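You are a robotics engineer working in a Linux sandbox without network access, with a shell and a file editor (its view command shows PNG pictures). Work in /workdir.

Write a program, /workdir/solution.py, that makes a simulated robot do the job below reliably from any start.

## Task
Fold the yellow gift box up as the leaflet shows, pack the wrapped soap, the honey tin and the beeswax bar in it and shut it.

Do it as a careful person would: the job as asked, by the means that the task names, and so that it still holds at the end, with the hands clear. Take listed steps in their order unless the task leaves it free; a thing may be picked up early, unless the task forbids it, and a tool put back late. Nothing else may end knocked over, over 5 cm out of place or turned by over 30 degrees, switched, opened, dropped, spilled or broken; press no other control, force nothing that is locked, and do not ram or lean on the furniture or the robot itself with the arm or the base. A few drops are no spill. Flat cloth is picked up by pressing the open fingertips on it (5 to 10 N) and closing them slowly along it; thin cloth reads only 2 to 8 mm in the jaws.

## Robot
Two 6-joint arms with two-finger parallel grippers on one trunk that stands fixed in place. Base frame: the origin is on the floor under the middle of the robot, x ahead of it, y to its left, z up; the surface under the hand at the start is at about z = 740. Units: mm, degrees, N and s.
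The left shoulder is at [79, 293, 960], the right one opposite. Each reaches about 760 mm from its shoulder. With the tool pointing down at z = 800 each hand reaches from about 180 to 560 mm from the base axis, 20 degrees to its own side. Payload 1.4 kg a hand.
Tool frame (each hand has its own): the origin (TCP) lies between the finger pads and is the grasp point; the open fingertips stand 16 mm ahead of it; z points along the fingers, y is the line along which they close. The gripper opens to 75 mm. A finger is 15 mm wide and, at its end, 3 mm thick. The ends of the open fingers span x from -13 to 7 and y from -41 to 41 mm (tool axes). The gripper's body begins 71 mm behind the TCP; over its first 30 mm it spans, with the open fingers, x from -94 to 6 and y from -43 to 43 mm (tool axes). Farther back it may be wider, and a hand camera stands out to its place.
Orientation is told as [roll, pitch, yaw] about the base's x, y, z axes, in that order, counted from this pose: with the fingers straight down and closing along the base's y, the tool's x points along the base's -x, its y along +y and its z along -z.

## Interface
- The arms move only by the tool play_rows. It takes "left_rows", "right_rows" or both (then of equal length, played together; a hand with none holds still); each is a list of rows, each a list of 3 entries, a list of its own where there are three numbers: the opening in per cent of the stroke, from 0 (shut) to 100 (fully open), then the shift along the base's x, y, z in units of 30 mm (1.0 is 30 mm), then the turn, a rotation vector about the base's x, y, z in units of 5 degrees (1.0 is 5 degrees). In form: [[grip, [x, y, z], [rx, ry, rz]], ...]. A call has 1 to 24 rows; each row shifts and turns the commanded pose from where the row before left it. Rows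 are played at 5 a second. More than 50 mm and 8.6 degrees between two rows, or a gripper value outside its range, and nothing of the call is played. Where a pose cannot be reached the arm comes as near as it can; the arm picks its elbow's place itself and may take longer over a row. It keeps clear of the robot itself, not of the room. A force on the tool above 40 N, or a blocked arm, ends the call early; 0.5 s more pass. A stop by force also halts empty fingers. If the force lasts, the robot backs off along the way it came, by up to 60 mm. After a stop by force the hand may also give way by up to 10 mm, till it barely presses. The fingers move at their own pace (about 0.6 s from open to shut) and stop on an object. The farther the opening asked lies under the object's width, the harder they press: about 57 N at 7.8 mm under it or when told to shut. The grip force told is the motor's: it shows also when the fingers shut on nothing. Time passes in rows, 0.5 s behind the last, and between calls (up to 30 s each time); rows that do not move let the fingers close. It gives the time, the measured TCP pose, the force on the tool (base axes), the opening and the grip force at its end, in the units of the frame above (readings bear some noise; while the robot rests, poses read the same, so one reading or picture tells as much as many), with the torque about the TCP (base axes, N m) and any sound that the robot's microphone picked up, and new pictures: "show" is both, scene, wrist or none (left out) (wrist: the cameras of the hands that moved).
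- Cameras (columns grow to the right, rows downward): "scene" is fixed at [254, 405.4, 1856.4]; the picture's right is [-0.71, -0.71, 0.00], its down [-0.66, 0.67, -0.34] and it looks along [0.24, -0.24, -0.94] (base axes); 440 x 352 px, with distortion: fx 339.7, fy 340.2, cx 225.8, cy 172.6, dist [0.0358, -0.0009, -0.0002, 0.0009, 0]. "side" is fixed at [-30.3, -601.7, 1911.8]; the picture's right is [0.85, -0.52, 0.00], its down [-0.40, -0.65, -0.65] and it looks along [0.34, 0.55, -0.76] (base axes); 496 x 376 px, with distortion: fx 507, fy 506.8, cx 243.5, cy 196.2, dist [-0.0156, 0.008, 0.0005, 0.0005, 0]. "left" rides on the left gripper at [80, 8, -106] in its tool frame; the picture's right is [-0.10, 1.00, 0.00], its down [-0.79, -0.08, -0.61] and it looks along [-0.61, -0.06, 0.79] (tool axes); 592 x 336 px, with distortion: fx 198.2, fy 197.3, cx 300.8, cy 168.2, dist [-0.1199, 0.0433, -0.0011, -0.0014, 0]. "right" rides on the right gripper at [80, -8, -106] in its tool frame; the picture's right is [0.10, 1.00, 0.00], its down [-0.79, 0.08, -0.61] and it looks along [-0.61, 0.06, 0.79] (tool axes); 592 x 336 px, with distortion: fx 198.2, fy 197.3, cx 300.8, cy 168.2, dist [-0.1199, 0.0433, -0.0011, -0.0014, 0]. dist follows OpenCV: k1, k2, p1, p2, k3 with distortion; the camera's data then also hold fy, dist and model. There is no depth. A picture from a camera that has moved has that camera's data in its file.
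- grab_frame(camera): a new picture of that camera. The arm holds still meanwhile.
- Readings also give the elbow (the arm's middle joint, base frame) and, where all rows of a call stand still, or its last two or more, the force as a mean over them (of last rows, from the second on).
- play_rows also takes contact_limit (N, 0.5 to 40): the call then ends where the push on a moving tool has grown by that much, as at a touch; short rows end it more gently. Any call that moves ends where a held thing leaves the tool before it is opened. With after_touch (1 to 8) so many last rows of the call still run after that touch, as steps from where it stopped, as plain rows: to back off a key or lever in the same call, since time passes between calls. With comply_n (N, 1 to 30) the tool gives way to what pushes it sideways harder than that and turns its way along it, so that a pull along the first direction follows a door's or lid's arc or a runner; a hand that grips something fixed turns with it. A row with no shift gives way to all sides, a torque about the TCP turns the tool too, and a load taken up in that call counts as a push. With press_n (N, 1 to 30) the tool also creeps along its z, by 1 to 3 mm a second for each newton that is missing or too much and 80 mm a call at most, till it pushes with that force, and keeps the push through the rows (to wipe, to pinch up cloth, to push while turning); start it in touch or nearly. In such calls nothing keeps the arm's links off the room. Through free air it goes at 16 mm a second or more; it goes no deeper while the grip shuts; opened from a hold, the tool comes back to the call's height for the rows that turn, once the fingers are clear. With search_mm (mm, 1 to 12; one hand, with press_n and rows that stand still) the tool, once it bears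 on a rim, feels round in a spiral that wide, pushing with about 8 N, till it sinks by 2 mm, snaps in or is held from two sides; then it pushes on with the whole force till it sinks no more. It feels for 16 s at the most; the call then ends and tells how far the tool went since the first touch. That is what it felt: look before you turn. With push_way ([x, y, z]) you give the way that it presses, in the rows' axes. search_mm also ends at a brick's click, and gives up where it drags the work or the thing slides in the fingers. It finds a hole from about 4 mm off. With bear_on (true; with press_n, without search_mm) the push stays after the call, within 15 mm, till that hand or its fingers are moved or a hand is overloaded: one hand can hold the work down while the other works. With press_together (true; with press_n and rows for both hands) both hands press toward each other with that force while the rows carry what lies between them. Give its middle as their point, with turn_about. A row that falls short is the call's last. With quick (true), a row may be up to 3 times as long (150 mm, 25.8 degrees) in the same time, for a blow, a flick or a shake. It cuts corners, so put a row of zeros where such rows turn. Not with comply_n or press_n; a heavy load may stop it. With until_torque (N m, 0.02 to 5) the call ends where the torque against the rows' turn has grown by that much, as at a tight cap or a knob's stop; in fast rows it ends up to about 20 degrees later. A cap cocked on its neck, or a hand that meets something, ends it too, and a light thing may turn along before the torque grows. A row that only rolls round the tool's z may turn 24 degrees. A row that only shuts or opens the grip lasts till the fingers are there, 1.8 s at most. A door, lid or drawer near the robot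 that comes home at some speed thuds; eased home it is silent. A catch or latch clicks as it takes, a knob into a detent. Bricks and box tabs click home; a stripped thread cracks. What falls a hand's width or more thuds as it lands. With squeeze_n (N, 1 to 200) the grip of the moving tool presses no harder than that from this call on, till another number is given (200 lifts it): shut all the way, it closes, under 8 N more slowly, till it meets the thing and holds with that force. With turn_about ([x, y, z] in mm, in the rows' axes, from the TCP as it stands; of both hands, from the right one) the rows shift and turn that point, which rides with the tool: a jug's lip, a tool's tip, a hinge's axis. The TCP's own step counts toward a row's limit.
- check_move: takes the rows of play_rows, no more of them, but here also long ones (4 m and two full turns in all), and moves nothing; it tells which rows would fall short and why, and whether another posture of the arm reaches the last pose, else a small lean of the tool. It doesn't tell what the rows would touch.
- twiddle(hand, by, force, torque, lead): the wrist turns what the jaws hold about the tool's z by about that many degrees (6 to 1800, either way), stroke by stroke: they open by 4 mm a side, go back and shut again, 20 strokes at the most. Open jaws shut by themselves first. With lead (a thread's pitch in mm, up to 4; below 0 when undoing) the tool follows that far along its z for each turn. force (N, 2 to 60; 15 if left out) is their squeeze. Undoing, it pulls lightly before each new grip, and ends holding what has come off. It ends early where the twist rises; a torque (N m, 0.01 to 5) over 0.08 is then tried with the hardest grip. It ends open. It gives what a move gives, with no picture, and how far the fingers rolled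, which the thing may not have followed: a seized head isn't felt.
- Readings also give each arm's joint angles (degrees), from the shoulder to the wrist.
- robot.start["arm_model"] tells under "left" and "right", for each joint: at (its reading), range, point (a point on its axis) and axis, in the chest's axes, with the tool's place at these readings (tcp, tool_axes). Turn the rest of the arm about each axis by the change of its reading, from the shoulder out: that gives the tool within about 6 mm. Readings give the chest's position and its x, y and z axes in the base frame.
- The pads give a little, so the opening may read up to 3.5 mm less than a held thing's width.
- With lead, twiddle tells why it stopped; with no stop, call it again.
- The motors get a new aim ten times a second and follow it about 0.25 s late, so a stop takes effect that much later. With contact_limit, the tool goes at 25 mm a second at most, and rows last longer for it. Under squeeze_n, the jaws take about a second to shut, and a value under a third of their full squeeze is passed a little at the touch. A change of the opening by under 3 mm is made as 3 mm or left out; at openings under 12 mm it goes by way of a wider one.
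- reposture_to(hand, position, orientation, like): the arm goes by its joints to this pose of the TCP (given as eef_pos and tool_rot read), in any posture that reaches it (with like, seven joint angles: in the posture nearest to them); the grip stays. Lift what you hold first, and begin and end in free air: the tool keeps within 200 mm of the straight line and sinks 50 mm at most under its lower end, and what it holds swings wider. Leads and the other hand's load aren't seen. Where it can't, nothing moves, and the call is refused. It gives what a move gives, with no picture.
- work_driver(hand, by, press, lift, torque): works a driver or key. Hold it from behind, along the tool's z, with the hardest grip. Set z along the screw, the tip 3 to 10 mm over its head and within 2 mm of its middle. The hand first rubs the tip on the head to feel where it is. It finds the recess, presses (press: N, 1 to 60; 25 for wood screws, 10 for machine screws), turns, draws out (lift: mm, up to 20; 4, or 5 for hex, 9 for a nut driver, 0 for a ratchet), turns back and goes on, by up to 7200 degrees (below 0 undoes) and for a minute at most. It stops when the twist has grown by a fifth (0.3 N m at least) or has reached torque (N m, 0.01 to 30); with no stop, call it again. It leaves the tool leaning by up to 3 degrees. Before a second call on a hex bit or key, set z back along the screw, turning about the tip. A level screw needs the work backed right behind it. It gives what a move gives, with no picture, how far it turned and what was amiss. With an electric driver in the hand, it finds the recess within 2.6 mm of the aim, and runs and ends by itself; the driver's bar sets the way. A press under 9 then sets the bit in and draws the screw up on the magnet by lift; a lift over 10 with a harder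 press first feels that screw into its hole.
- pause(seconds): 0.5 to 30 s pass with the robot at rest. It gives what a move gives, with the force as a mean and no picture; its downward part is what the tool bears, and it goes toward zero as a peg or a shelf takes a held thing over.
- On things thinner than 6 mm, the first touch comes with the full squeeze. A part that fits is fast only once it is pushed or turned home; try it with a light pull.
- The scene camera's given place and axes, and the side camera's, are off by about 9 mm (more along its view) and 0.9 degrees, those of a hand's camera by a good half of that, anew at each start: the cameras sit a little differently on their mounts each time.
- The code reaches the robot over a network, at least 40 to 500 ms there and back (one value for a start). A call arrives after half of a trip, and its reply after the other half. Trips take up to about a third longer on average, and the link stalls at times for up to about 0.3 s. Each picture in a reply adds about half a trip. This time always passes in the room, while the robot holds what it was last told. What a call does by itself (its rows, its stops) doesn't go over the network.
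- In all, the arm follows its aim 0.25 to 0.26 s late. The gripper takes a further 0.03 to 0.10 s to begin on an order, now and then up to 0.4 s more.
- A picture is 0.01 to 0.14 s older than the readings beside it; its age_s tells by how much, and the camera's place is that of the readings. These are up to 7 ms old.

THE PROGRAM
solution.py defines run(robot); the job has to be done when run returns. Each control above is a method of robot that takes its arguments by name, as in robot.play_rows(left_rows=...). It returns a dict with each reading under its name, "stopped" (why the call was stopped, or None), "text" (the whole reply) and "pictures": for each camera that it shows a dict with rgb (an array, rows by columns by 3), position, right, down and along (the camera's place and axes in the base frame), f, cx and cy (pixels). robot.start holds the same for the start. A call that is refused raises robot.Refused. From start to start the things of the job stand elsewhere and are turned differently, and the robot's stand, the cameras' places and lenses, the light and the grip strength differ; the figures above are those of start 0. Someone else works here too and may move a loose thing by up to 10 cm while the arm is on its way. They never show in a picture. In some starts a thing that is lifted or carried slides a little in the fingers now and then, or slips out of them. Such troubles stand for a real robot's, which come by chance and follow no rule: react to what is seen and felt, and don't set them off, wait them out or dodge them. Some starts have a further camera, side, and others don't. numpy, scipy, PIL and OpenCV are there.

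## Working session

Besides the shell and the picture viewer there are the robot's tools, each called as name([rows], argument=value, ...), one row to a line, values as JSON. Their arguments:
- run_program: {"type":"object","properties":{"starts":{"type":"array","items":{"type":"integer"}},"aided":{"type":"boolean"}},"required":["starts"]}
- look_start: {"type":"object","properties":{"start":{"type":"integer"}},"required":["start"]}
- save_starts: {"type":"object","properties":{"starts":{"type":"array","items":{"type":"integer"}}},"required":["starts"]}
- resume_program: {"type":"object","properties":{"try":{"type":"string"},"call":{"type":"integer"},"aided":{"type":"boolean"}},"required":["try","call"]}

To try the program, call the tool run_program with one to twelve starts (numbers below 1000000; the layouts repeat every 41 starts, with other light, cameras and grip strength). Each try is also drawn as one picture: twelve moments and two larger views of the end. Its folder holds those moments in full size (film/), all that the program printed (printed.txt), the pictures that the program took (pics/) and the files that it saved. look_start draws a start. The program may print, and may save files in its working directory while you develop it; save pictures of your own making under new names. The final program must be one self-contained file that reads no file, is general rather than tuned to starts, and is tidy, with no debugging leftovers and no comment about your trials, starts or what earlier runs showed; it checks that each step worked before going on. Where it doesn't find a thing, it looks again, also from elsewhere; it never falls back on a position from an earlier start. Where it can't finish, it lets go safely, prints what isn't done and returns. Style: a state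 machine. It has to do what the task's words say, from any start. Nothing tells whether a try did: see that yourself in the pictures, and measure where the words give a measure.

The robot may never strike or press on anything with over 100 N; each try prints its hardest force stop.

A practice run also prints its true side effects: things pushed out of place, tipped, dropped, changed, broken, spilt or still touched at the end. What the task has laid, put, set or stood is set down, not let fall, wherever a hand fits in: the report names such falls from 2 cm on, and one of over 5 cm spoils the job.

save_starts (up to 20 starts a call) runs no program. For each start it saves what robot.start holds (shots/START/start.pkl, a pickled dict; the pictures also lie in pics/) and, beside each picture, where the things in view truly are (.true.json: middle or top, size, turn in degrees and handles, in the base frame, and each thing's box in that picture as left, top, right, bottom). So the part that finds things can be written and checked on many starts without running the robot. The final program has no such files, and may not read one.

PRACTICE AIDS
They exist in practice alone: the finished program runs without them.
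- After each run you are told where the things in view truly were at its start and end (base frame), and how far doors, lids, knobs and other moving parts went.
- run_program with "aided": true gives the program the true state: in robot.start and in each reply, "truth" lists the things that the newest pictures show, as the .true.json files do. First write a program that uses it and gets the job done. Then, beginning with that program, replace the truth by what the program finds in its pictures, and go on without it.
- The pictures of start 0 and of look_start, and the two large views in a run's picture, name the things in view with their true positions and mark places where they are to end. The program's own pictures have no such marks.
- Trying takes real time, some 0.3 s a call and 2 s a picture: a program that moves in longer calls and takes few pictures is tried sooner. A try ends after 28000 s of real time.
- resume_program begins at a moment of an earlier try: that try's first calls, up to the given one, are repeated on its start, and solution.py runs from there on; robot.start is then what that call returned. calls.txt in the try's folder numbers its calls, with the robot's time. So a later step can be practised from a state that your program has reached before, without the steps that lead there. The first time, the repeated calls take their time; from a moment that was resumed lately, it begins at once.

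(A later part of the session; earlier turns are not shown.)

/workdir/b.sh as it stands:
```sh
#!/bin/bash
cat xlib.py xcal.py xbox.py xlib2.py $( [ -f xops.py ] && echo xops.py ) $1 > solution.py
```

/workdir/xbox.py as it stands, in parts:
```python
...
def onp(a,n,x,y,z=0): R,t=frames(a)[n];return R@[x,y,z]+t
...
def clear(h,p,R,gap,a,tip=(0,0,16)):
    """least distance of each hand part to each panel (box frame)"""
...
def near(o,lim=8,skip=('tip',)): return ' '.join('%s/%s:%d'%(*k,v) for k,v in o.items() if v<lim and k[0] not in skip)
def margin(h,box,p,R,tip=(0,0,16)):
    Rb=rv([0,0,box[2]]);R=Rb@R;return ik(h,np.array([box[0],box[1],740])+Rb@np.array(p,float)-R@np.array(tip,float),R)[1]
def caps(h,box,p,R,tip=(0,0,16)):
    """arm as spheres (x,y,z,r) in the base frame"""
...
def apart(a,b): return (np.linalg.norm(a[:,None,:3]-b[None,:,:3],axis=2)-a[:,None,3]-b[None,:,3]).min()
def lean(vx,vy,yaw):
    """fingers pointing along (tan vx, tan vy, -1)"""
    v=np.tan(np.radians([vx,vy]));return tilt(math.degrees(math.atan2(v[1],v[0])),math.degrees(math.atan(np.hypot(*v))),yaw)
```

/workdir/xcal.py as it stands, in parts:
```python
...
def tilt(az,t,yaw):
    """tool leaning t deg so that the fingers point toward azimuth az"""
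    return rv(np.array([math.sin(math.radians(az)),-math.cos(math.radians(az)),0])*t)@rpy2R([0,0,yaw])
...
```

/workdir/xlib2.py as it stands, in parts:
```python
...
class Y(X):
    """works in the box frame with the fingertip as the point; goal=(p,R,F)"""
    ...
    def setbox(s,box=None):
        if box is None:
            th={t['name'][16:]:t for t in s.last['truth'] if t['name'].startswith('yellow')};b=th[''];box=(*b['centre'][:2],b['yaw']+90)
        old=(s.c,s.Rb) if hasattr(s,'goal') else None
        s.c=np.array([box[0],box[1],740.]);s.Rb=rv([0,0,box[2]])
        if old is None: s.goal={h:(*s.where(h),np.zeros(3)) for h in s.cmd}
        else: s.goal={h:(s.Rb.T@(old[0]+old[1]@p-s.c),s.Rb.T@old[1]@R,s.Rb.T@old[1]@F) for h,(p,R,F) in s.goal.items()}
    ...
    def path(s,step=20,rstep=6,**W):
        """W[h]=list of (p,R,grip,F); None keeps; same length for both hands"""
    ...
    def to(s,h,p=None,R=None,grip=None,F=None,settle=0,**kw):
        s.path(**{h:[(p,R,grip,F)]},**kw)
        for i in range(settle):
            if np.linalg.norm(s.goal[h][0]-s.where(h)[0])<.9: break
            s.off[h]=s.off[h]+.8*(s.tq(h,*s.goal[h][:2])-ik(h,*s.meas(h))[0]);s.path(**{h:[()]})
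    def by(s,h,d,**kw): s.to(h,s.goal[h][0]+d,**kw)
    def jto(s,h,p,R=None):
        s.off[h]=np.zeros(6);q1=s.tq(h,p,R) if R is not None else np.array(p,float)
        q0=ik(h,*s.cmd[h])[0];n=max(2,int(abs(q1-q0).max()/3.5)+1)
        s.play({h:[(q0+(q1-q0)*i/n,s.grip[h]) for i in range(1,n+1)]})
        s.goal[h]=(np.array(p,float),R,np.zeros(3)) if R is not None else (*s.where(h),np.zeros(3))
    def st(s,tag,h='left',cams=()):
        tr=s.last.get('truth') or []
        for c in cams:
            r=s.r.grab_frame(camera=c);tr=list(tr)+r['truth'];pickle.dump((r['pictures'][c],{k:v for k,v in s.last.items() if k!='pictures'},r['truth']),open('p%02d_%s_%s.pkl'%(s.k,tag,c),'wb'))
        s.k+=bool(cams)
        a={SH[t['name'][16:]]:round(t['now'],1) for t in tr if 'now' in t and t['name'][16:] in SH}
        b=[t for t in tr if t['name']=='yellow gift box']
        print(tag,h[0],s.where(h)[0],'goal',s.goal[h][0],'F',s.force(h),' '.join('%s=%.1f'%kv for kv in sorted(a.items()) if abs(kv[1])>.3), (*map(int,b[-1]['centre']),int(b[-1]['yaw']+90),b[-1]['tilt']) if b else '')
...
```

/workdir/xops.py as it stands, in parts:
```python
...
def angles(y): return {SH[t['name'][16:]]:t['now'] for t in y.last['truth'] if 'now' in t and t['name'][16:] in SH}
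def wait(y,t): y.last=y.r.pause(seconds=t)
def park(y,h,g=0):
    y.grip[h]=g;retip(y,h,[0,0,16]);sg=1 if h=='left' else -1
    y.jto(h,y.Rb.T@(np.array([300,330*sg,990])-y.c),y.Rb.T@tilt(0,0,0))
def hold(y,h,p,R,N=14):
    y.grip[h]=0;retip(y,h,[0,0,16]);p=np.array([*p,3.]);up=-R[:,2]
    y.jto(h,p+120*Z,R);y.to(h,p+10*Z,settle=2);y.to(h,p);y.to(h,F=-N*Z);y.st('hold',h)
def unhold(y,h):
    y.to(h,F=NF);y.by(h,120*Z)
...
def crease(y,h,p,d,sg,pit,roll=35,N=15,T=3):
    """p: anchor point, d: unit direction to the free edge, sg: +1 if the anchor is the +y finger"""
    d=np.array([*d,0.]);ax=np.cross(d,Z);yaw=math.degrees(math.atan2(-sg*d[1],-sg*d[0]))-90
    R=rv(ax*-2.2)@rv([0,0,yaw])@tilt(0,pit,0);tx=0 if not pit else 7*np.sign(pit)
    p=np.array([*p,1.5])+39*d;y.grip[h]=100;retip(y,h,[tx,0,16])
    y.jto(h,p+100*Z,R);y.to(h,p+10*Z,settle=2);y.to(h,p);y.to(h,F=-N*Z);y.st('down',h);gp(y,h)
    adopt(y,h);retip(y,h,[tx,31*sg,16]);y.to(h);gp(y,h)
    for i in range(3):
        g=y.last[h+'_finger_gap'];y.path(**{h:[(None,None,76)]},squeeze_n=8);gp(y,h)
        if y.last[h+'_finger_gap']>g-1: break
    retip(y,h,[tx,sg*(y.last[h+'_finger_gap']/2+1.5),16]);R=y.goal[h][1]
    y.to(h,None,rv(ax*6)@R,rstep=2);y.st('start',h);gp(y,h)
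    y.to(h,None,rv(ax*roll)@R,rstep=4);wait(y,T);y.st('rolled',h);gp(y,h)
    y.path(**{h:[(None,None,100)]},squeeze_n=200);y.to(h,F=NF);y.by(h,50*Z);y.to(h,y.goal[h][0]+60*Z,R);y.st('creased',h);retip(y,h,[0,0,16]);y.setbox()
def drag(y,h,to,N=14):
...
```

resume_program(try="016_start0", call=9, aided=true)

```text
start 0: the program ran to its end; ended at 93 s after 38 calls; force stops 0; side effects: none; picture: runs/017_start0/film.png
truly, at the start (base frame, mm): yellow gift box middle [371.0, 201.0, 741.0], turned -100.0 degrees; wrapped soap middle [510.0, -228.0, 756.0], turned -108.0 degrees; yellow gift box inside top [375.0, 200.0, 743.0], turned -100.0 degrees; honey tin middle [338.0, -181.0, 757.0], turned -105.0 degrees; beeswax bar middle [425.0, -204.0, 756.0], turned -101.0 degrees; goods board middle [425.0, -204.0, 744.0], turned -105.0 degrees; yellow gift box front wall middle [284.0, 216.0, 741.0], turned to 0.0 degrees (shut 90.0, open 0.0); yellow gift box back wall middle [458.0, 186.0, 741.0], turned to -0.0 degrees (shut 90.0, open 0.0); yellow gift box right outer wall middle [349.0, 78.0, 741.0], turned to -0.0 degrees (shut 90.0, open 0.0); yellow gift box right front ear middle [267.0, 110.0, 741.0], turned to -0.0 degrees (shut 90.0, open 0.0); yellow gift box right back ear middle [437.0, 80.0, 741.0], turned to 0.0 degrees (shut 90.0, open 0.0); yellow gift box left front ear middle [304.0, 322.0, 741.0], turned to -0.0 degrees (shut 90.0, open 0.0); yellow gift box left outer wall middle [392.0, 324.0, 741.0], turned to -0.0 degrees (shut 90.0, open 0.0); yellow gift box right wall top middle [342.0, 39.0, 741.0], turned to 0.0 degrees (shut 90.0, open 0.0); yellow gift box left back ear middle [474.0, 292.0, 741.0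], turned to 0.0 degrees (shut 90.0, open 0.0); yellow gift box left wall top middle [399.0, 363.0, 741.0], turned to 0.0 degrees (shut 90.0, open 0.0)
truly, at the end (base frame, mm): yellow gift box middle [406.0, 179.0, 741.0], turned -99.0 degrees; wrapped soap middle [510.0, -228.0, 756.0], turned -108.0 degrees; yellow gift box inside top [410.0, 178.0, 743.0], turned -99.0 degrees; honey tin middle [338.0, -181.0, 757.0], turned -105.0 degrees; beeswax bar middle [425.0, -204.0, 756.0], turned -101.0 degrees; yellow gift box front wall middle [349.0, 188.0, 777.0], turned to 79.7 degrees (shut 90.0, open 0.0); yellow gift box left front ear middle [366.0, 295.0, 776.0], turned to -1.4 degrees (shut 90.0, open 0.0); yellow gift box right front ear middle [331.0, 82.0, 776.0], turned to -1.4 degrees (shut 90.0, open 0.0); yellow gift box back wall middle [493.0, 165.0, 741.0], turned to -0.0 degrees (shut 90.0, open 0.0); yellow gift box right outer wall middle [386.0, 56.0, 742.0], turned to 0.0 degrees (shut 90.0, open 0.0); yellow gift box right back ear middle [474.0, 59.0, 742.0], turned to 0.0 degrees (shut 90.0, open 0.0); yellow gift box right wall top middle [380.0, 16.0, 742.0], turned to -0.0 degrees (shut 90.0, open 0.0); yellow gift box left outer wall middle [426.0, 302.0, 741.0], turned to -0.0 degrees (shut 90.0, open 0.0); yellow gift box lid middle [578.0, 151.0, 742.0], turned to 0.1 degrees (shut 90.0, open 0.0); yellow gift box left back ear middle [509.0, 271.0, 742.0], turned to 0.0 degrees (shut 90.0, open 0.0); yellow gift box left wall top middle [433.0, 342.0, 741.0], turned to 0.0 degrees (shut 90.0, open 0.0)
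truly, parts that move: yellow gift box front wall turns from 90 (shut) to 0 (open) degrees: 0 at the start, 0 to 135.3 on the way, 79.7 at the end; yellow gift box back wall turns from 90 (shut) to 0 (open) degrees: -0 at the start, -0.3 to -0 on the way, -0 at the end; yellow gift box right outer wall turns from 90 (shut) to 0 (open) degrees: -0 at the start, -0 to -0 on the way, 0 at the end; yellow gift box right front ear turns from 90 (shut) to 0 (open) degrees: -0 at the start, -1.7 to -0 on the way, -1.4 at the end; yellow gift box right back ear turns from 90 (shut) to 0 (open) degrees: 0 at the start, 0 to 0 on the way, 0 at the end; yellow gift box left front ear turns from 90 (shut) to 0 (open) degrees: -0 at the start, -1.7 to -0 on the way, -1.4 at the end; yellow gift box left outer wall turns from 90 (shut) to 0 (open) degrees: -0 at the start, -0 to -0 on the way, -0 at the end; yellow gift box right wall top turns from 90 (shut) to 0 (open) degrees: 0 at the start, 0 to 0 on the way, -0 at the end
down l [-96.4  34.1   0.8] goal [-94.   35.    1.5] F [ -0.    0.  -15.6]  (407, 179, 742, -9, 0)
   gap 75.0 gf 0.0 rpy [  2.2  -0.3 -89.9] M [-0.05, -0.5, -0.03] Fr [-0.9, -0.5, 15.5]
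   gap 75.0 gf 0.0 rpy [  1.9  -0.4 -89.8] M [0.09, -0.52, -0.01] Fr [1.8, -0.1, 12.9]
   gap 62.9 gf 9.4 rpy [  2.2  -0.3 -89.8] M [0.03, -0.55, 0.0] Fr [-0.4, -0.1, 13.4]
   gap 62.9 gf 9.1 rpy [  2.2  -0.3 -89.8] M [0.04, -0.5, -0.02] Fr [0.1, -0.7, 13.9]
start l [-63.1  34.7   2.4] goal [-63.4  34.2   2. ] F [ -0.6  -0.6 -14.5] F=5.6 (406, 179, 742, -9, 0)
   gap 62.9 gf 8.8 rpy [ -3.3  -0.1 -89.8] M [0.09, -0.65, 0.03] Fr [-1.3, -0.5, 13.1]
rolled l [-56.5  34.1   4.4] goal [-63.4  34.2   2. ] F [ -1.1  -0.4 -15.9] F=32.9 (406, 179, 741, -9, 0)
   gap 62.9 gf 9.0 rpy [-30.    0.3 -90. ] M [0.04, -0.72, -0.01] Fr [-1.4, -0.8, 16.6]
creased l [-63.5  34.8 111.1] goal [-63.4  34.2 112. ] F [-0.   0.   0.6] F=11.0 (406, 179, 742, -9, 0)
hold r [ 25.4 -29.5  -2.2] goal [ 28. -25.   3.] F [ -0.4   1.2 -14.3] F=11.0 (406, 179, 741, -9, 0)
before l [-141.2   34.9    5.1] goal [-140.   35.    6.] F [ 0.4 -0.7 -1.1] F=11.0 (406, 179, 741, -9, 0)
in l [-127.9   35.     1.7] goal [-116.   35.    5.] F [ 4.6 -4.  -6.3] F=7.4 (406, 179, 741, -9, 0)
50 l [-118.6   34.    36.5] goal [-95.2  35.   47.6] F [ 3.8 -1.6 -0.7] F=31.1 (406, 179, 741, -9, 0)
125 l [-42.8  32.9  70.7] goal [-20.   35.   54.5] F [ 5.2 -3.5 -9.5] F=101.5 (406, 179, 741, -9, 0)
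135 l [-13.2  35.6  46.6] goal [-9.6 35.  46.5] F [ 3.4 -0.2 -3. ] F=135.1 LFe=-1.0 RFe=-1.0 (406, 179, 741, -9, 0)
135 l [-12.9  36.   46.6] goal [-9.6 35.  46.5] F [ 3.4 -0.3 -3. ] F=135.3 LFe=-1.7 RFe=-1.7 (406, 179, 741, -9, 0)
front l [-99.   35.4 111.2] goal [-100.   35.  110.] F [ 0.2 -0.7 -1.4] F=79.7 LFe=-1.4 RFe=-1.4 (406, 179, 741, -9, 0)
end l [-99.   35.3 111.2] goal [-100.   35.  110.] F [ 0.1 -0.6 -1.3] F=79.7 LFe=-1.4 RFe=-1.4 (406, 179, 741, -9, 0)
```

```bash
cd /workdir; cat lay.py | head -40; cat runs/017_start0/calls.txt | tail -12
```

```text
from xlib import *
import json,glob
ims=[]
for i in range(40):
    s=pickle.load(open('shots/%d/start.pkl'%i,'rb'));p=s['pictures']['scene'];K,D,Rc,C=cam_model(p)
    X_,Y_=np.meshgrid(np.arange(1000,50,-5.),np.arange(750,-600,-5.),indexing='ij')
    uv=proj(np.c_[X_.ravel(),Y_.ravel(),np.full(X_.size,742)],K,D,Rc,C).astype(np.float32)
    im=cv2.remap(p['rgb'][...,::-1],uv[:,0].reshape(X_.shape),uv[:,1].reshape(X_.shape),cv2.INTER_LINEAR)
    f=lambda x,y:(int((750-y)/5),int((1000-x)/5))
    cv2.line(im,f(1000,0),f(50,0),(255,255,255),1);cv2.line(im,f(400,750),f(400,-600),(255,255,255),1)
    for y in(300,-300): cv2.circle(im,f(60,y),106,(255,128,0),1)
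    cv2.putText(im,str(i),(3,14),0,.5,(255,0,0),2);ims.append(im)
    th={}
    for g in glob.glob('shots/%d/pics/*.true.json'%i):
        for t in json.load(open(g))['things']: th[t['name']]=t
ims+=[ims[0]*0]*2
cv2.imwrite('v/a.png',np.vstack([np.hstack(ims[j*7:j*7+7]) for j in range(6)]))
36 69.8 s play_rows
37 70.7 s play_rows
38 71.8 s play_rows
39 73.3 s play_rows
40 75.8 s play_rows
41 76.9 s play_rows
42 85.6 s pause
43 86.8 s play_rows
44 89.2 s play_rows
45 89.3 s grab_frame
46 91.3 s play_rows
47 93.2 s play_rows
```

View /workdir/v/a.png

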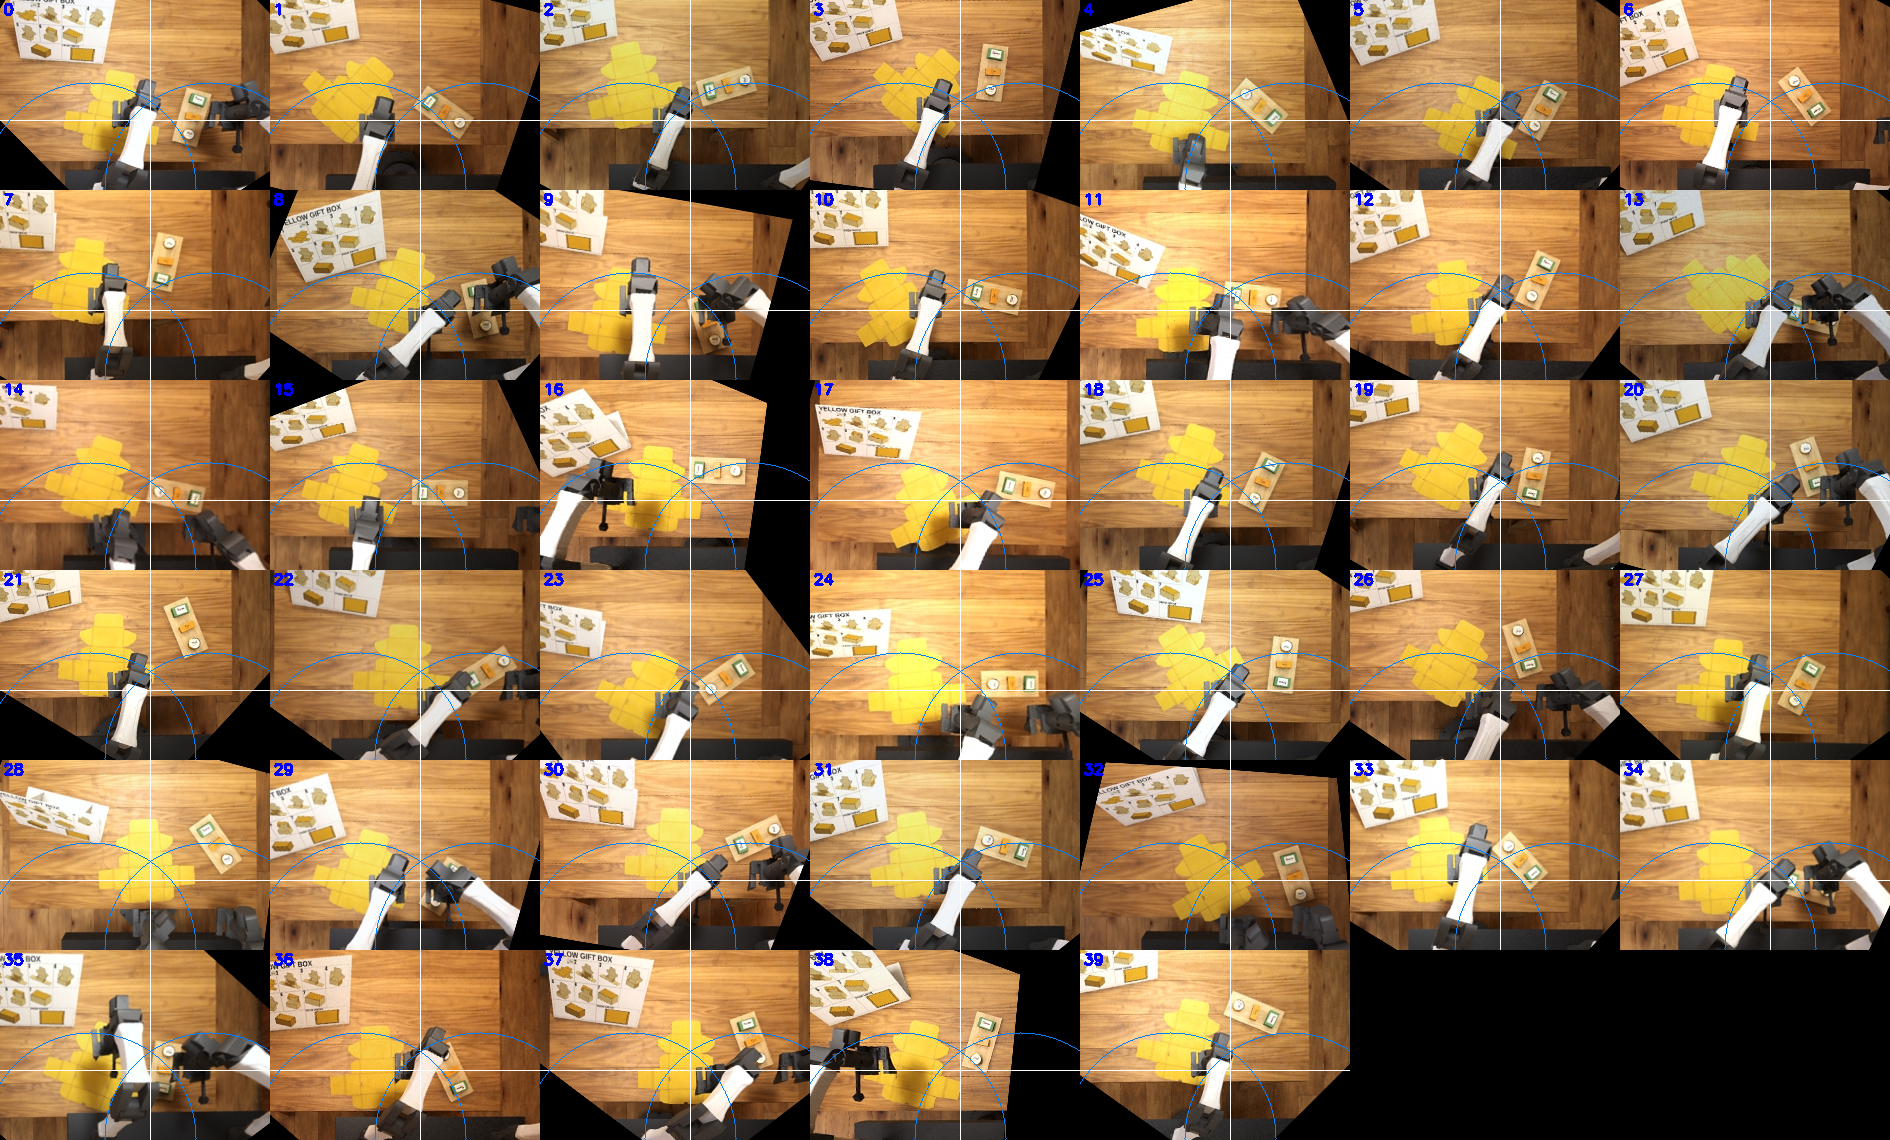

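```bash
cd /workdir; cat > o1.py <<'E'
for f in('xlib','xcal','xbox'): exec(open(f+'.py').read())
boxes=[(406,179,-9),(400,100,-10),(400,280,-20),(400,330,-25),(360,330,-25)]
def PB(a,r,yy=-55): return onp({'B':a},'B',51.5+r,yy,-8)
W=[(15,127),(40,100),(60,60),(100,60),(135,60)]
for RW in((100,55,10),(90,55,0),(90,45,0),(80,45,0)):
    print('work',RW,[[int(margin('right',b,PB(*w),tilt(*RW))) for w in W] for b in boxes])
    for w in W: print('    ',w,near(clear('right',PB(*w),tilt(*RW),0,{'F':80,'B':w[0],'RW':35 if w[0]<20 else 10})))
RW=tilt(90,50,0)
for p,RH in(((-20,30),(-90,45,0)),((-20,40),(-90,45,-90)),((-25,40),(-80,40,-60)),((-25,40),(-70,30,-90)),((-10,140),(-90,35,0)),((-10,140),(-90,35,-90)),((-10,145),(-80,40,-60))):
    R=tilt(*RH);p=[*p,3]
    print('hold',p,RH,[int(margin('left',b,p,R)) for b in boxes],[int(min(apart(caps('left',b,p,R),caps('right',b,PB(*w),RW)) for w in W)) for b in boxes],[near(clear('left',p,R,0,{'F':80,'B':a}),12) for a in(90,100,110,135)])
E
python3 o1.py
```

```text
work (100, 55, 10) [[-39, -11, 33, 43, 44], [-11, 29, 38, 39, 40], [-11, 21, 37, 47, 48], [-11, 18, 31, 39, 42], [26, 38, 44, 42, 39]]
     (15, 127) fing/Lid:-1 fing/RW:-1 body/RW:3
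     (40, 100) fing/Lid:0 fing/RW:-1 body/RW:-1
     (60, 60) fing/B:0 fing/Lid:2 fing/RBe:0 fing/RW:0 body/RW:0
     (100, 60) fing/B:3 fing/Lid:4 fing/RBe:6 fing/RW:5
     (135, 60) fing/B:7
work (90, 55, 0) [[-11, 31, 48, 50, 52], [28, 42, 43, 45, 47], [20, 38, 45, 43, 40], [19, 33, 39, 36, 34], [39, 40, 37, 34, 32]]
     (15, 127) fing/Lid:0 fing/RW:-1 body/RW:2
     (40, 100) fing/Lid:0 fing/RW:-1 body/RW:0
     (60, 60) fing/B:0 fing/Lid:0 fing/RBe:2 fing/RW:0 body/RW:-1
     (100, 60) fing/B:0 fing/Lid:1 fing/RBe:1 fing/RW:2
     (135, 60) fing/B:5 fing/Lid:6
work (90, 45, 0) [[-22, 14, 39, 53, 58], [14, 40, 52, 53, 55], [-11, 21, 36, 45, 42], [-11, 13, 26, 33, 35], [24, 34, 38, 35, 33]]
     (15, 127) fing/Lid:-1 fing/RW:-1 body/RW:0
     (40, 100) fing/Lid:0 fing/RW:0 body/RW:0
     (60, 60) fing/B:0 fing/Lid:0 fing/RBe:5 fing/RW:0 body/Lid:7 body/RW:-1
     (100, 60) fing/B:1 fing/Lid:1 fing/RBe:6 fing/RW:2
     (135, 60) fing/B:7
work (80, 45, 0) [[0, 32, 50, 61, 61], [34, 52, 58, 60, 62], [13, 31, 43, 46, 43], [5, 22, 32, 37, 36], [31, 39, 39, 36, 34]]
     (15, 127) fing/Lid:0 fing/RW:-1 body/RW:0
     (40, 100) fing/Lid:-1 fing/RW:-1 body/RW:0
     (60, 60) fing/B:1 fing/Lid:-1 fing/RBe:5 fing/RW:0 body/RW:-1
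     (100, 60) fing/B:0 fing/Lid:0 fing/RBe:5 fing/RW:0 body/Lid:7 body/RW:3
     (135, 60) fing/B:5 fing/Lid:6
hold [-20, 30, 3] (-90, 45, 0) [42, 43, 13, 0, 9] [88, 88, 88, 88, 88] ['fing/table:11 fing/base:8 body/B:0 body/Lid:0 body/LBe:0 body/LW:-1', 'fing/table:11 fing/base:8 fing/B:11 body/B:1 body/Lid:0 body/LBe:-1 body/LW:-1', 'fing/table:11 fing/base:8 fing/B:0 fing/Lid:3 fing/LBe:9 body/B:1 body/Lid:-1 body/LBe:-1 body/LW:0', 'fing/table:11 fing/base:8 fing/B:0 fing/Lid:1 fing/LBe:0 fing/LW:4 body/B:5 body/Lid:-1 body/LBe:-1 body/LW:0 cam/LW:1']
hold [-20, 40, 3] (-90, 45, -90) [11, 27, -19, -29, -31] [97, 97, 97, 97, 97] ['fing/table:10 fing/base:7 body/F:5 body/LFe:-1', 'fing/table:10 fing/base:7 body/F:5 body/Lid:0 body/LFe:-1 body/LW:4', 'fing/table:10 fing/base:7 body/F:5 body/B:7 body/Lid:-1 body/Tk:10 body/LFe:-1 body/LBe:2 body/LW:-1', 'fing/table:10 fing/base:7 fing/B:1 fing/Lid:0 fing/LBe:2 fing/LW:6 body/F:5 body/B:8 body/Lid:0 body/Tk:5 body/LFe:-1 body/LBe:0 body/LW:-1']
hold [-25, 40, 3] (-80, 40, -60) [47, 49, 14, 2, 0] [93, 93, 93, 93, 93] ['fing/table:11 fing/base:8 fing/F:4 fing/LFe:8 body/F:0 body/Lid:3 body/LFe:1 body/LW:8', 'fing/table:11 fing/base:8 fing/F:4 fing/LFe:8 body/F:0 body/Lid:0 body/LFe:1 body/LW:0', 'fing/table:11 fing/base:8 fing/F:4 fing/LFe:8 body/F:0 body/Lid:-1 body/Tk:10 body/LFe:1 body/LW:0', 'fing/table:11 fing/base:8 fing/F:4 fing/B:2 fing/Lid:0 fing/LFe:8 fing/LBe:10 fing/LW:1 body/F:0 body/B:11 body/Lid:-1 body/Tk:9 body/LFe:1 body/LBe:8 body/LW:-1 cam/LW:1']
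hold [-25, 40, 3] (-70, 30, -90) [26, 40, -8, -22, -25] [75, 75, 75, 75, 75] ['fing/base:11 fing/F:1 fing/LFe:7 body/F:0 body/LFe:0', 'fing/base:11 fing/F:1 fing/LFe:7 body/F:0 body/LFe:0', 'fing/base:11 fing/F:1 fing/LFe:7 body/F:0 body/Lid:0 body/Tk:7 body/LFe:0 body/LW:9', 'fing/base:11 fing/F:1 fing/Lid:0 fing/LFe:7 fing/LW:3 body/F:0 body/Lid:-1 body/Tk:-1 body/LFe:0 body/LW:-1 cam/LW:1']
hold [-10, 140, 3] (-90, 35, 0) [28, 39, -4, -29, -9] [188, 188, 171, 117, 111] ['fing/LO:11', 'fing/LO:11', 'fing/LO:11', 'fing/LO:11']
hold [-10, 140, 3] (-90, 35, -90) [1, 14, -21, -30, -32] [167, 167, 167, 142, 127] ['fing/LO:10 fing/LT:11', 'fing/LO:10 fing/LT:11 body/LW:0', 'fing/LO:10 fing/LT:11 body/LW:-1', 'fing/LW:0 fing/LO:10 fing/LT:11 body/LW:4']
hold [-10, 145, 3] (-80, 40, -60) [28, 41, 4, -12, -6] [183, 183, 183, 134, 125] ['fing/table:11 fing/LO:8 fing/LT:8 fing/LI:9 body/LW:5', 'fing/table:11 fing/LO:8 fing/LT:8 fing/LI:9 body/LW:2', 'fing/table:11 fing/LO:8 fing/LT:8 fing/LI:9 body/LW:-1', 'fing/table:11 fing/LO:8 fing/LT:8 fing/LI:9']
```

```bash
cd /workdir; cat > o1.py <<'E'
for f in('xlib','xcal','xbox'): exec(open(f+'.py').read())
boxes=[(406,179,-9),(400,100,-10),(400,280,-20),(400,330,-25),(360,330,-25)]
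def PB(a,r,yy=-55): return onp({'B':a},'B',51.5+r,yy,-8)
W=[(15,127),(40,110),(60,90),(80,90)]
RW=tilt(85,55,-5)
print([[int(margin('right',b,PB(*w),RW)) for w in W] for b in boxes])
for p,RH in(((0,40),(0,-15,-90)),((0,40),(0,-15,-60)),((-5,40),(5,-15,-80)),((-10,130),(10,-15,0)),((-10,130),(10,-15,-30)),((-10,145),(10,-15,30)),((-10,155),(10,-10,0)),((-10,155),(0,-10,90))):
    R=lean(*RH);p=[*p,3]
    print('hold',p,RH,[int(margin('left',b,p,R)) for b in boxes],[int(min(apart(caps('left',b,p,R),caps('right',b,PB(*w),RW)) for w in W)) for b in boxes],[near(clear('left',p,R,0,{'F':80,'B':a}),7) for a in((75,85) if p[1]<100 else (90,110,120,135))])
E
python3 o1.py
```

```text
[[14, 36, 51, 53], [38, 45, 46, 48], [29, 41, 42, 40], [27, 37, 36, 34], [38, 36, 34, 32]]
hold [0, 40, 3] (0, -15, -90) [31, 42, 3, -9, -10] [37, 37, 37, 37, 37] ['', '']
hold [0, 40, 3] (0, -15, -60) [51, 52, 34, 22, 21] [39, 39, 39, 39, 39] ['body/Lid:0', 'body/Lid:-1']
hold [-5, 40, 3] (5, -15, -80) [42, 53, 13, 0, -1] [42, 42, 42, 42, 42] ['', '']
hold [-10, 130, 3] (10, -15, 0) [58, 63, 42, 32, 38] [158, 158, 158, 158, 158] ['body/LW:0', 'body/LW:0', 'body/LW:-1', 'fing/LBe:3 fing/LW:6 body/LW:-1']
hold [-10, 130, 3] (10, -15, -30) [60, 62, 45, 36, 36] [130, 130, 130, 130, 130] ['body/LW:-1', 'body/Lid:4 body/LW:-1', 'fing/LW:0 body/LW:-1', 'fing/LBe:4 fing/LW:-1 body/LW:-1']
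hold [-10, 145, 3] (10, -15, 30) [56, 62, 37, 26, 33] [191, 191, 191, 175, 160] ['', 'body/LW:3', 'body/LW:0', '']
hold [-10, 155, 3] (10, -10, 0) [59, 63, 44, 35, 41] [173, 173, 173, 173, 162] ['body/LW:0', 'body/LW:0', 'body/LW:0', 'body/LW:3']
hold [-10, 155, 3] (0, -10, 90) [47, 42, 32, 21, 29] [150, 150, 150, 150, 150] ['', 'cam/Lid:2 cam/LW:-1', 'cam/Lid:6 cam/LW:2', '']
```

```bash
cd /workdir; cat > e10.py <<'E'
def PB(a,r,yy=-55,t=8): return onp({'B':a},'B',51.5+r,yy,-t)
def run(robot):
    y=Y(robot);y.setbox()
    park(y,'right')
    y.by('left',60*Z)
    crease(y,'left',(186,-71.5),(0,-1),1,20,36)
    print(angles(y))
    hold(y,'left',(-3,40),lean(3,-15,-82));y.setbox()
    h='right';RW=tilt(85,55,-5);y.grip[h]=0
    y.jto(h,[182,-160,90],RW);y.to(h,[182,-160,6],settle=2);y.st('before',h)
    y.to(h,[182,-130,5]);y.st('in',h)
    y.to(h,[180,-90,12]);y.st('in',h)
    y.to(h,PB(15,127,-60));y.st('15',h)
    y.to(h,PB(40,110));y.st('40',h)
    y.to(h,PB(60,90));y.st('60',h)
    y.to(h,PB(80,85));y.st('80',h);wait(y,4)
    y.to(h,PB(60,85));y.to(h,[125,-55,45]);y.st('back',h)
    unhold(y,'left');y.st('un',h,cams=['left'])
    hold(y,'left',(-20,150),lean(10,-25,30),N=18);y.setbox()
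    y.to(h,[85,-55,50]);y.st('a',h)
    y.to(h,[55,-55,55]);y.st('b',h)
    y.path(right=[(PB(a,60),) for a in(100,115,130)]);y.st('130',h)
    y.to(h,PB(137,60),F=[-3,0,-3]);y.st('135',h);wait(y,8);y.st('135',h)
    y.to(h,F=NF);y.path(right=[(PB(a,60),) for a in(120,100,80,65)]+[([95,-170,70],),([95,-200,120],)]);y.st('back',h,cams=[h])
    unhold(y,'left');y.st('end',cams=['left'])
E
./b.sh e10.py
```

```text
(no output)
```

resume_program(try="017_start0", call=47, aided=true)

```text
start 0: the program crashed; ended at 101 s after 4 calls; force stops 0; side effects: none; picture: runs/018_start0/film.png
truly, at the start (base frame, mm): yellow gift box middle [371.0, 201.0, 741.0], turned -100.0 degrees; wrapped soap middle [510.0, -228.0, 756.0], turned -108.0 degrees; yellow gift box inside top [375.0, 200.0, 743.0], turned -100.0 degrees; honey tin middle [338.0, -181.0, 757.0], turned -105.0 degrees; beeswax bar middle [425.0, -204.0, 756.0], turned -101.0 degrees; goods board middle [425.0, -204.0, 744.0], turned -105.0 degrees; yellow gift box front wall middle [284.0, 216.0, 741.0], turned to 0.0 degrees (shut 90.0, open 0.0); yellow gift box back wall middle [458.0, 186.0, 741.0], turned to -0.0 degrees (shut 90.0, open 0.0); yellow gift box right outer wall middle [349.0, 78.0, 741.0], turned to -0.0 degrees (shut 90.0, open 0.0); yellow gift box right front ear middle [267.0, 110.0, 741.0], turned to -0.0 degrees (shut 90.0, open 0.0); yellow gift box right back ear middle [437.0, 80.0, 741.0], turned to 0.0 degrees (shut 90.0, open 0.0); yellow gift box left front ear middle [304.0, 322.0, 741.0], turned to -0.0 degrees (shut 90.0, open 0.0); yellow gift box left outer wall middle [392.0, 324.0, 741.0], turned to -0.0 degrees (shut 90.0, open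 0.0); yellow gift box right wall top middle [342.0, 39.0, 741.0], turned to 0.0 degrees (shut 90.0, open 0.0); yellow gift box left back ear middle [474.0, 292.0, 741.0], turned to 0.0 degrees (shut 90.0, open 0.0); yellow gift box left wall top middle [399.0, 363.0, 741.0], turned to 0.0 degrees (shut 90.0, open 0.0)
truly, at the end (base frame, mm): yellow gift box middle [406.0, 179.0, 741.0], turned -99.0 degrees; wrapped soap middle [510.0, -228.0, 756.0], turned -108.0 degrees; yellow gift box inside top [410.0, 178.0, 743.0], turned -99.0 degrees; honey tin middle [338.0, -181.0, 757.0], turned -105.0 degrees; beeswax bar middle [425.0, -204.0, 756.0], turned -101.0 degrees; yellow gift box front wall middle [349.0, 188.0, 777.0], turned to 79.7 degrees (shut 90.0, open 0.0); yellow gift box left front ear middle [366.0, 295.0, 776.0], turned to -1.4 degrees (shut 90.0, open 0.0); yellow gift box right front ear middle [331.0, 82.0, 776.0], turned to -1.4 degrees (shut 90.0, open 0.0); yellow gift box left outer wall middle [426.0, 302.0, 741.0], turned to -0.0 degrees (shut 90.0, open 0.0); yellow gift box left wall top middle [433.0, 342.0, 741.0], turned to 0.0 degrees (shut 90.0, open 0.0); yellow gift box back wall middle [493.0, 165.0, 741.0], turned to -0.0 degrees (shut 90.0, open 0.0); yellow gift box right outer wall middle [386.0, 56.0, 742.0], turned to 0.0 degrees (shut 90.0, open 0.0); yellow gift box left inner wall middle [439.0, 380.0, 742.0], turned to 0.0 degrees (shut 90.0, open 0.0); yellow gift box left back ear middle [509.0, 271.0, 742.0], turned to 0.0 degrees (shut 90.0, open 0.0); yellow gift box right wall top middle [380.0, 16.0, 742.0], turned to -0.0 degrees (shut 90.0, open 0.0); yellow gift box right back ear middle [474.0, 59.0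, 742.0], turned to 0.0 degrees (shut 90.0, open 0.0)
truly, parts that move: yellow gift box front wall turns from 90 (shut) to 0 (open) degrees: 0 at the start, 0 to 135.3 on the way, 79.7 at the end; yellow gift box back wall turns from 90 (shut) to 0 (open) degrees: -0 at the start, -0.3 to -0 on the way, -0 at the end; yellow gift box right outer wall turns from 90 (shut) to 0 (open) degrees: -0 at the start, -0 to -0 on the way, 0 at the end; yellow gift box right front ear turns from 90 (shut) to 0 (open) degrees: -0 at the start, -1.7 to -0 on the way, -1.4 at the end; yellow gift box right back ear turns from 90 (shut) to 0 (open) degrees: 0 at the start, 0 to 0 on the way, 0 at the end; yellow gift box left front ear turns from 90 (shut) to 0 (open) degrees: -0 at the start, -1.7 to -0 on the way, -1.4 at the end; yellow gift box left outer wall turns from 90 (shut) to 0 (open) degrees: -0 at the start, -0 to -0 on the way, -0 at the end; yellow gift box right wall top turns from 90 (shut) to 0 (open) degrees: 0 at the start, 0 to 0 on the way, -0 at the end
Traceback (most recent call last):
  File "solution.py", line 279, in run
    crease(y,'left',(186,-71.5),(0,-1),1,20,36)
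    ~~~~~~^^^^^^^^^^^^^^^^^^^^^^^^^^^^^^^^^^^^^
  File "solution.py", line 261, in crease
    y.jto(h,p+100*Z,R);y.to(h,p+10*Z,settle=2);y.to(h,p);y.to(h,F=-N*Z);y.st('down',h);gp(y,h)
    ~~~~~^^^^^^^^^^^^^
  File "solution.py", line 227, in jto
    s.off[h]=np.zeros(6);q1=s.tq(h,p,R) if R is not None else np.array(p,float)
                            ~~~~^^^^^^^
  File "solution.py", line 190, in tq
    if m<0 or ik(h,*fk(h,q))[1]<0: raise RuntimeError('UNREACH %s %s %s'%(h,p,q))
                                   ^^^^^^^^^^^^^^^^^^^^^^^^^^^^^^^^^^^^^^^^^^^^^^
RuntimeError: UNREACH left [ 186.  -110.5  101.5] [27.3 74.4 13.8 71.  96.1 19.5]
```

```bash
cd /workdir; python3 - <<'E'
s=open('xops.py').read()
s=s.replace("y.jto(h,p+100*Z,R);y.to(h,p+10*Z,settle=2)","y.jto(h,p-90*R[:,2],R);y.to(h,p+10*Z,settle=2)")
s=s.replace("y.by(h,50*Z);y.to(h,y.goal[h][0]+60*Z,R)","y.by(h,-50*y.goal[h][1][:,2]);y.to(h,y.goal[h][0]-60*R[:,2],R)")
open('xops.py','w').write(s)
s=open('e10.py').read()
s=s.replace("1,20,36","1,28,36")
open('e10.py','w').write(s)
E
./b.sh e10.py
```

```text
(no output)
```

resume_program(try="017_start0", call=47, aided=true)

```text
start 0: the program ran to its end; ended at 206 s after 59 calls; force stops 0; side effects: none; picture: runs/019_start0/film.png
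truly, at the start (base frame, mm): yellow gift box middle [371.0, 201.0, 741.0], turned -100.0 degrees; wrapped soap middle [510.0, -228.0, 756.0], turned -108.0 degrees; yellow gift box inside top [375.0, 200.0, 743.0], turned -100.0 degrees; honey tin middle [338.0, -181.0, 757.0], turned -105.0 degrees; beeswax bar middle [425.0, -204.0, 756.0], turned -101.0 degrees; goods board middle [425.0, -204.0, 744.0], turned -105.0 degrees; yellow gift box front wall middle [284.0, 216.0, 741.0], turned to 0.0 degrees (shut 90.0, open 0.0); yellow gift box back wall middle [458.0, 186.0, 741.0], turned to -0.0 degrees (shut 90.0, open 0.0); yellow gift box right outer wall middle [349.0, 78.0, 741.0], turned to -0.0 degrees (shut 90.0, open 0.0); yellow gift box right front ear middle [267.0, 110.0, 741.0], turned to -0.0 degrees (shut 90.0, open 0.0); yellow gift box right back ear middle [437.0, 80.0, 741.0], turned to 0.0 degrees (shut 90.0, open 0.0); yellow gift box left front ear middle [304.0, 322.0, 741.0], turned to -0.0 degrees (shut 90.0, open 0.0); yellow gift box left outer wall middle [392.0, 324.0, 741.0], turned to -0.0 degrees (shut 90.0, open 0.0); yellow gift box right wall top middle [342.0, 39.0, 741.0], turned to 0.0 degrees (shut 90.0, open 0.0); yellow gift box left back ear middle [474.0, 292.0, 741.0], turned to 0.0 degrees (shut 90.0, open 0.0); yellow gift box left wall top middle [399.0, 363.0, 741.0], turned to 0.0 degrees (shut 90.0, open 0.0)
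truly, at the end (base frame, mm): yellow gift box middle [409.0, 181.0, 743.0], turned -96.0 degrees; wrapped soap middle [510.0, -228.0, 756.0], turned -108.0 degrees; yellow gift box inside top [413.0, 181.0, 745.0], turned -96.0 degrees; honey tin middle [338.0, -181.0, 757.0], turned -105.0 degrees; beeswax bar middle [425.0, -204.0, 756.0], turned -101.0 degrees; yellow gift box left front ear middle [364.0, 294.0, 780.0], turned to -1.4 degrees (shut 90.0, open 0.0); yellow gift box left wall top middle [427.0, 345.0, 743.0], turned to 0.3 degrees (shut 90.0, open 0.0); yellow gift box left outer wall middle [422.0, 306.0, 743.0], turned to -0.0 degrees (shut 90.0, open 0.0); yellow gift box left inner wall middle [431.0, 384.0, 744.0], turned to 0.0 degrees (shut 90.0, open 0.0); yellow gift box right inner wall middle [388.0, -21.0, 743.0], turned to -0.0 degrees (shut 90.0, open 0.0); yellow gift box right back ear middle [484.0, 65.0, 742.0], turned to 0.1 degrees (shut 90.0, open 0.0); yellow gift box right wall top middle [392.0, 17.0, 743.0], turned to 0.0 degrees (shut 90.0, open 0.0); yellow gift box left back ear middle [507.0, 279.0, 742.0], turned to 0.0 degrees (shut 90.0, open 0.0); yellow gift box right lid wing middle [571.0, 64.0, 757.0], turned to 33.6 degrees (shut 90.0, open 0.0); yellow gift box right outer wall middle [396.0, 57.0, 743.0], turned to 0.0 degrees (shut 90.0, open 0.0); yellow gift box front wall middle [353.0, 187.0, 781.0], turned to 79.3 degrees (shut 90.0, open 0.0)
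truly, parts that move: yellow gift box front wall turns from 90 (shut) to 0 (open) degrees: 0 at the start, 0 to 79.7 on the way, 79.3 at the end; yellow gift box back wall turns from 90 (shut) to 0 (open) degrees: -0 at the start, -0.1 to 16 on the way, 2.3 at the end; yellow gift box right outer wall turns from 90 (shut) to 0 (open) degrees: -0 at the start, -0 to -0 on the way, 0 at the end; yellow gift box right front ear turns from 90 (shut) to 0 (open) degrees: -0 at the start, -1.4 to -0 on the way, -1.4 at the end; yellow gift box right back ear turns from 90 (shut) to 0 (open) degrees: 0 at the start, 0 to 0.1 on the way, 0.1 at the end; yellow gift box left front ear turns from 90 (shut) to 0 (open) degrees: -0 at the start, -1.4 to -0 on the way, -1.4 at the end; yellow gift box left outer wall turns from 90 (shut) to 0 (open) degrees: -0 at the start, -0 to -0 on the way, -0 at the end; yellow gift box right wall top turns from 90 (shut) to 0 (open) degrees: 0 at the start, 0 to 0 on the way, 0 at the end
.3 -53.8  87.9] goal [133.7 -53.7  87.6] F [-0.3  0.2  0.6] F=79.6 RFe=-1.4 RW=11.9 (406, 179, 742, -9, 0)
{'RW': 11.9, 'RBe': 0.1, 'Lid': 0.0, 'B': -0.1, 'RO': 0.0, 'Tk': 0.1, 'RT': -0.0, 'RI': -0.0, 'RFe': -1.4, 'LW': 0.0, 'F': 79.6}
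hold l [-4.2 39.5  3.1] goal [-3. 40.  3.] F [  0.4  -0.4 -15.5] F=79.6 LFe=-1.4 RFe=-1.4 (406, 179, 741, -9, 0)
before r [ 182.1 -158.5    7.1] goal [ 182. -160.    6.] F [-0.4 -0.4  0. ] F=79.6 LFe=-1.4 RFe=-1.4 RW=11.9 (406, 179, 741, -9, 0)
in r [ 180.3 -129.6    6.1] goal [ 182. -130.    5.] F [-0.2 -0.  -0.1] F=79.6 LFe=-1.4 RFe=-1.4 RW=12.8 (406, 179, 741, -9, 0)
in r [182.9 -98.    8.1] goal [180. -90.  12.] F [ 0.4  3.4 -1.2] F=79.6 LFe=-1.4 RFe=-1.4 RW=36.4 (406, 180, 741, -8, 0)
15 r [183.4 -73.3  16.7] goal [176.2 -60.   26.6] F [-0.7  3.4 -0.8] B=2.8 F=79.5 LFe=-1.4 Lid=0.8 RFe=-1.4 RW=52.1 (409, 180, 741, -7, 0)
40 r [157.8 -74.5  43.7] goal [140.9 -55.   66.1] F [-2.2  3.6  0.9] B=16.0 F=79.5 LFe=-1.4 Lid=5.4 RFe=-1.4 RW=53.3 (409, 181, 741, -6, 0)
60 r [109.3 -59.8  62.1] goal [103.4 -55.   75.4] F [-1.4 -0.1  1.8] B=2.2 F=79.3 LFe=-1.4 Lid=-0.5 RW=33.8 (409, 181, 741, -6, 0)
80 r [ 75.1 -56.   78.8] goal [ 74.1 -55.   83.8] F [-0.2  0.8 -0.5] B=2.2 F=79.3 LFe=-1.4 RFe=-1.4 RW=33.7 (409, 181, 741, -6, 0)
back r [122.8 -52.6  45.6] goal [125. -55.  45.] F [-0.1 -0.8  0.4] B=2.2 F=79.3 LFe=-1.4 Lid=-0.5 RW=33.7 (409, 181, 741, -6, 0)
un r [123.1 -52.5  45.9] goal [125. -55.  45.] F [-0.1 -0.7  0.2] B=2.3 F=79.3 LFe=-1.4 Lid=-0.5 RW=33.7 (409, 181, 743, -6, 2)
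hold l [-21.4 153.1   0.7] goal [-20. 150.   3.] F [  0.1   0.  -17.4] B=2.3 LFe=-1.4 Lid=-0.5 RW=33.6 (409, 181, 742, -6, 0)
a r [ 84.7 -53.5  44.1] goal [ 85. -55.  50.] F [0.2 0.4 0.2] B=2.3 LFe=-1.4 Lid=-0.5 RW=33.6 (409, 181, 742, -6, 0)
b r [ 55.  -54.9  50.8] goal [ 55. -55.  55.] F [ 0.3  1.  -0.1] B=2.3 LFe=-1.4 RFe=-1.4 RW=33.6 (409, 181, 742, -6, 0)
130 r [ 19.8 -55.   47.4] goal [ 19.1 -55.   52.6] F [0.2 1.3 0. ] B=2.3 F=79.3 LFe=-1.4 RFe=-1.4 (409, 181, 742, -6, 0)
135 r [ -9.3 -61.6  26.8] goal [ 13.1 -55.   48.3] F [-0.6  0.2 -0.4] B=2.3 F=79.3 LFe=-1.4 RFe=-1.4 (409, 181, 742, -6, 0)
135 r [-10.6 -61.3  26.3] goal [ 13.1 -55.   48.3] F [-0.5 -0.2 -0. ] B=2.3 F=79.3 LFe=-1.4 RFe=-1.4 (409, 181, 742, -6, 0)
back r [  95.5 -197.1  117.2] goal [  95. -200.  120.] F [-0.7 -1.3  0.1] F=79.3 LFe=-1.4 RW=33.6 (409, 181, 742, -6, 0)
end l [-18.5 148.1 119.3] goal [-14.9 148.5 123. ] F [-0.2  0.3  0.6] F=79.3 LFe=-1.4 RW=33.6 (409, 181, 743, -6, 2)
```

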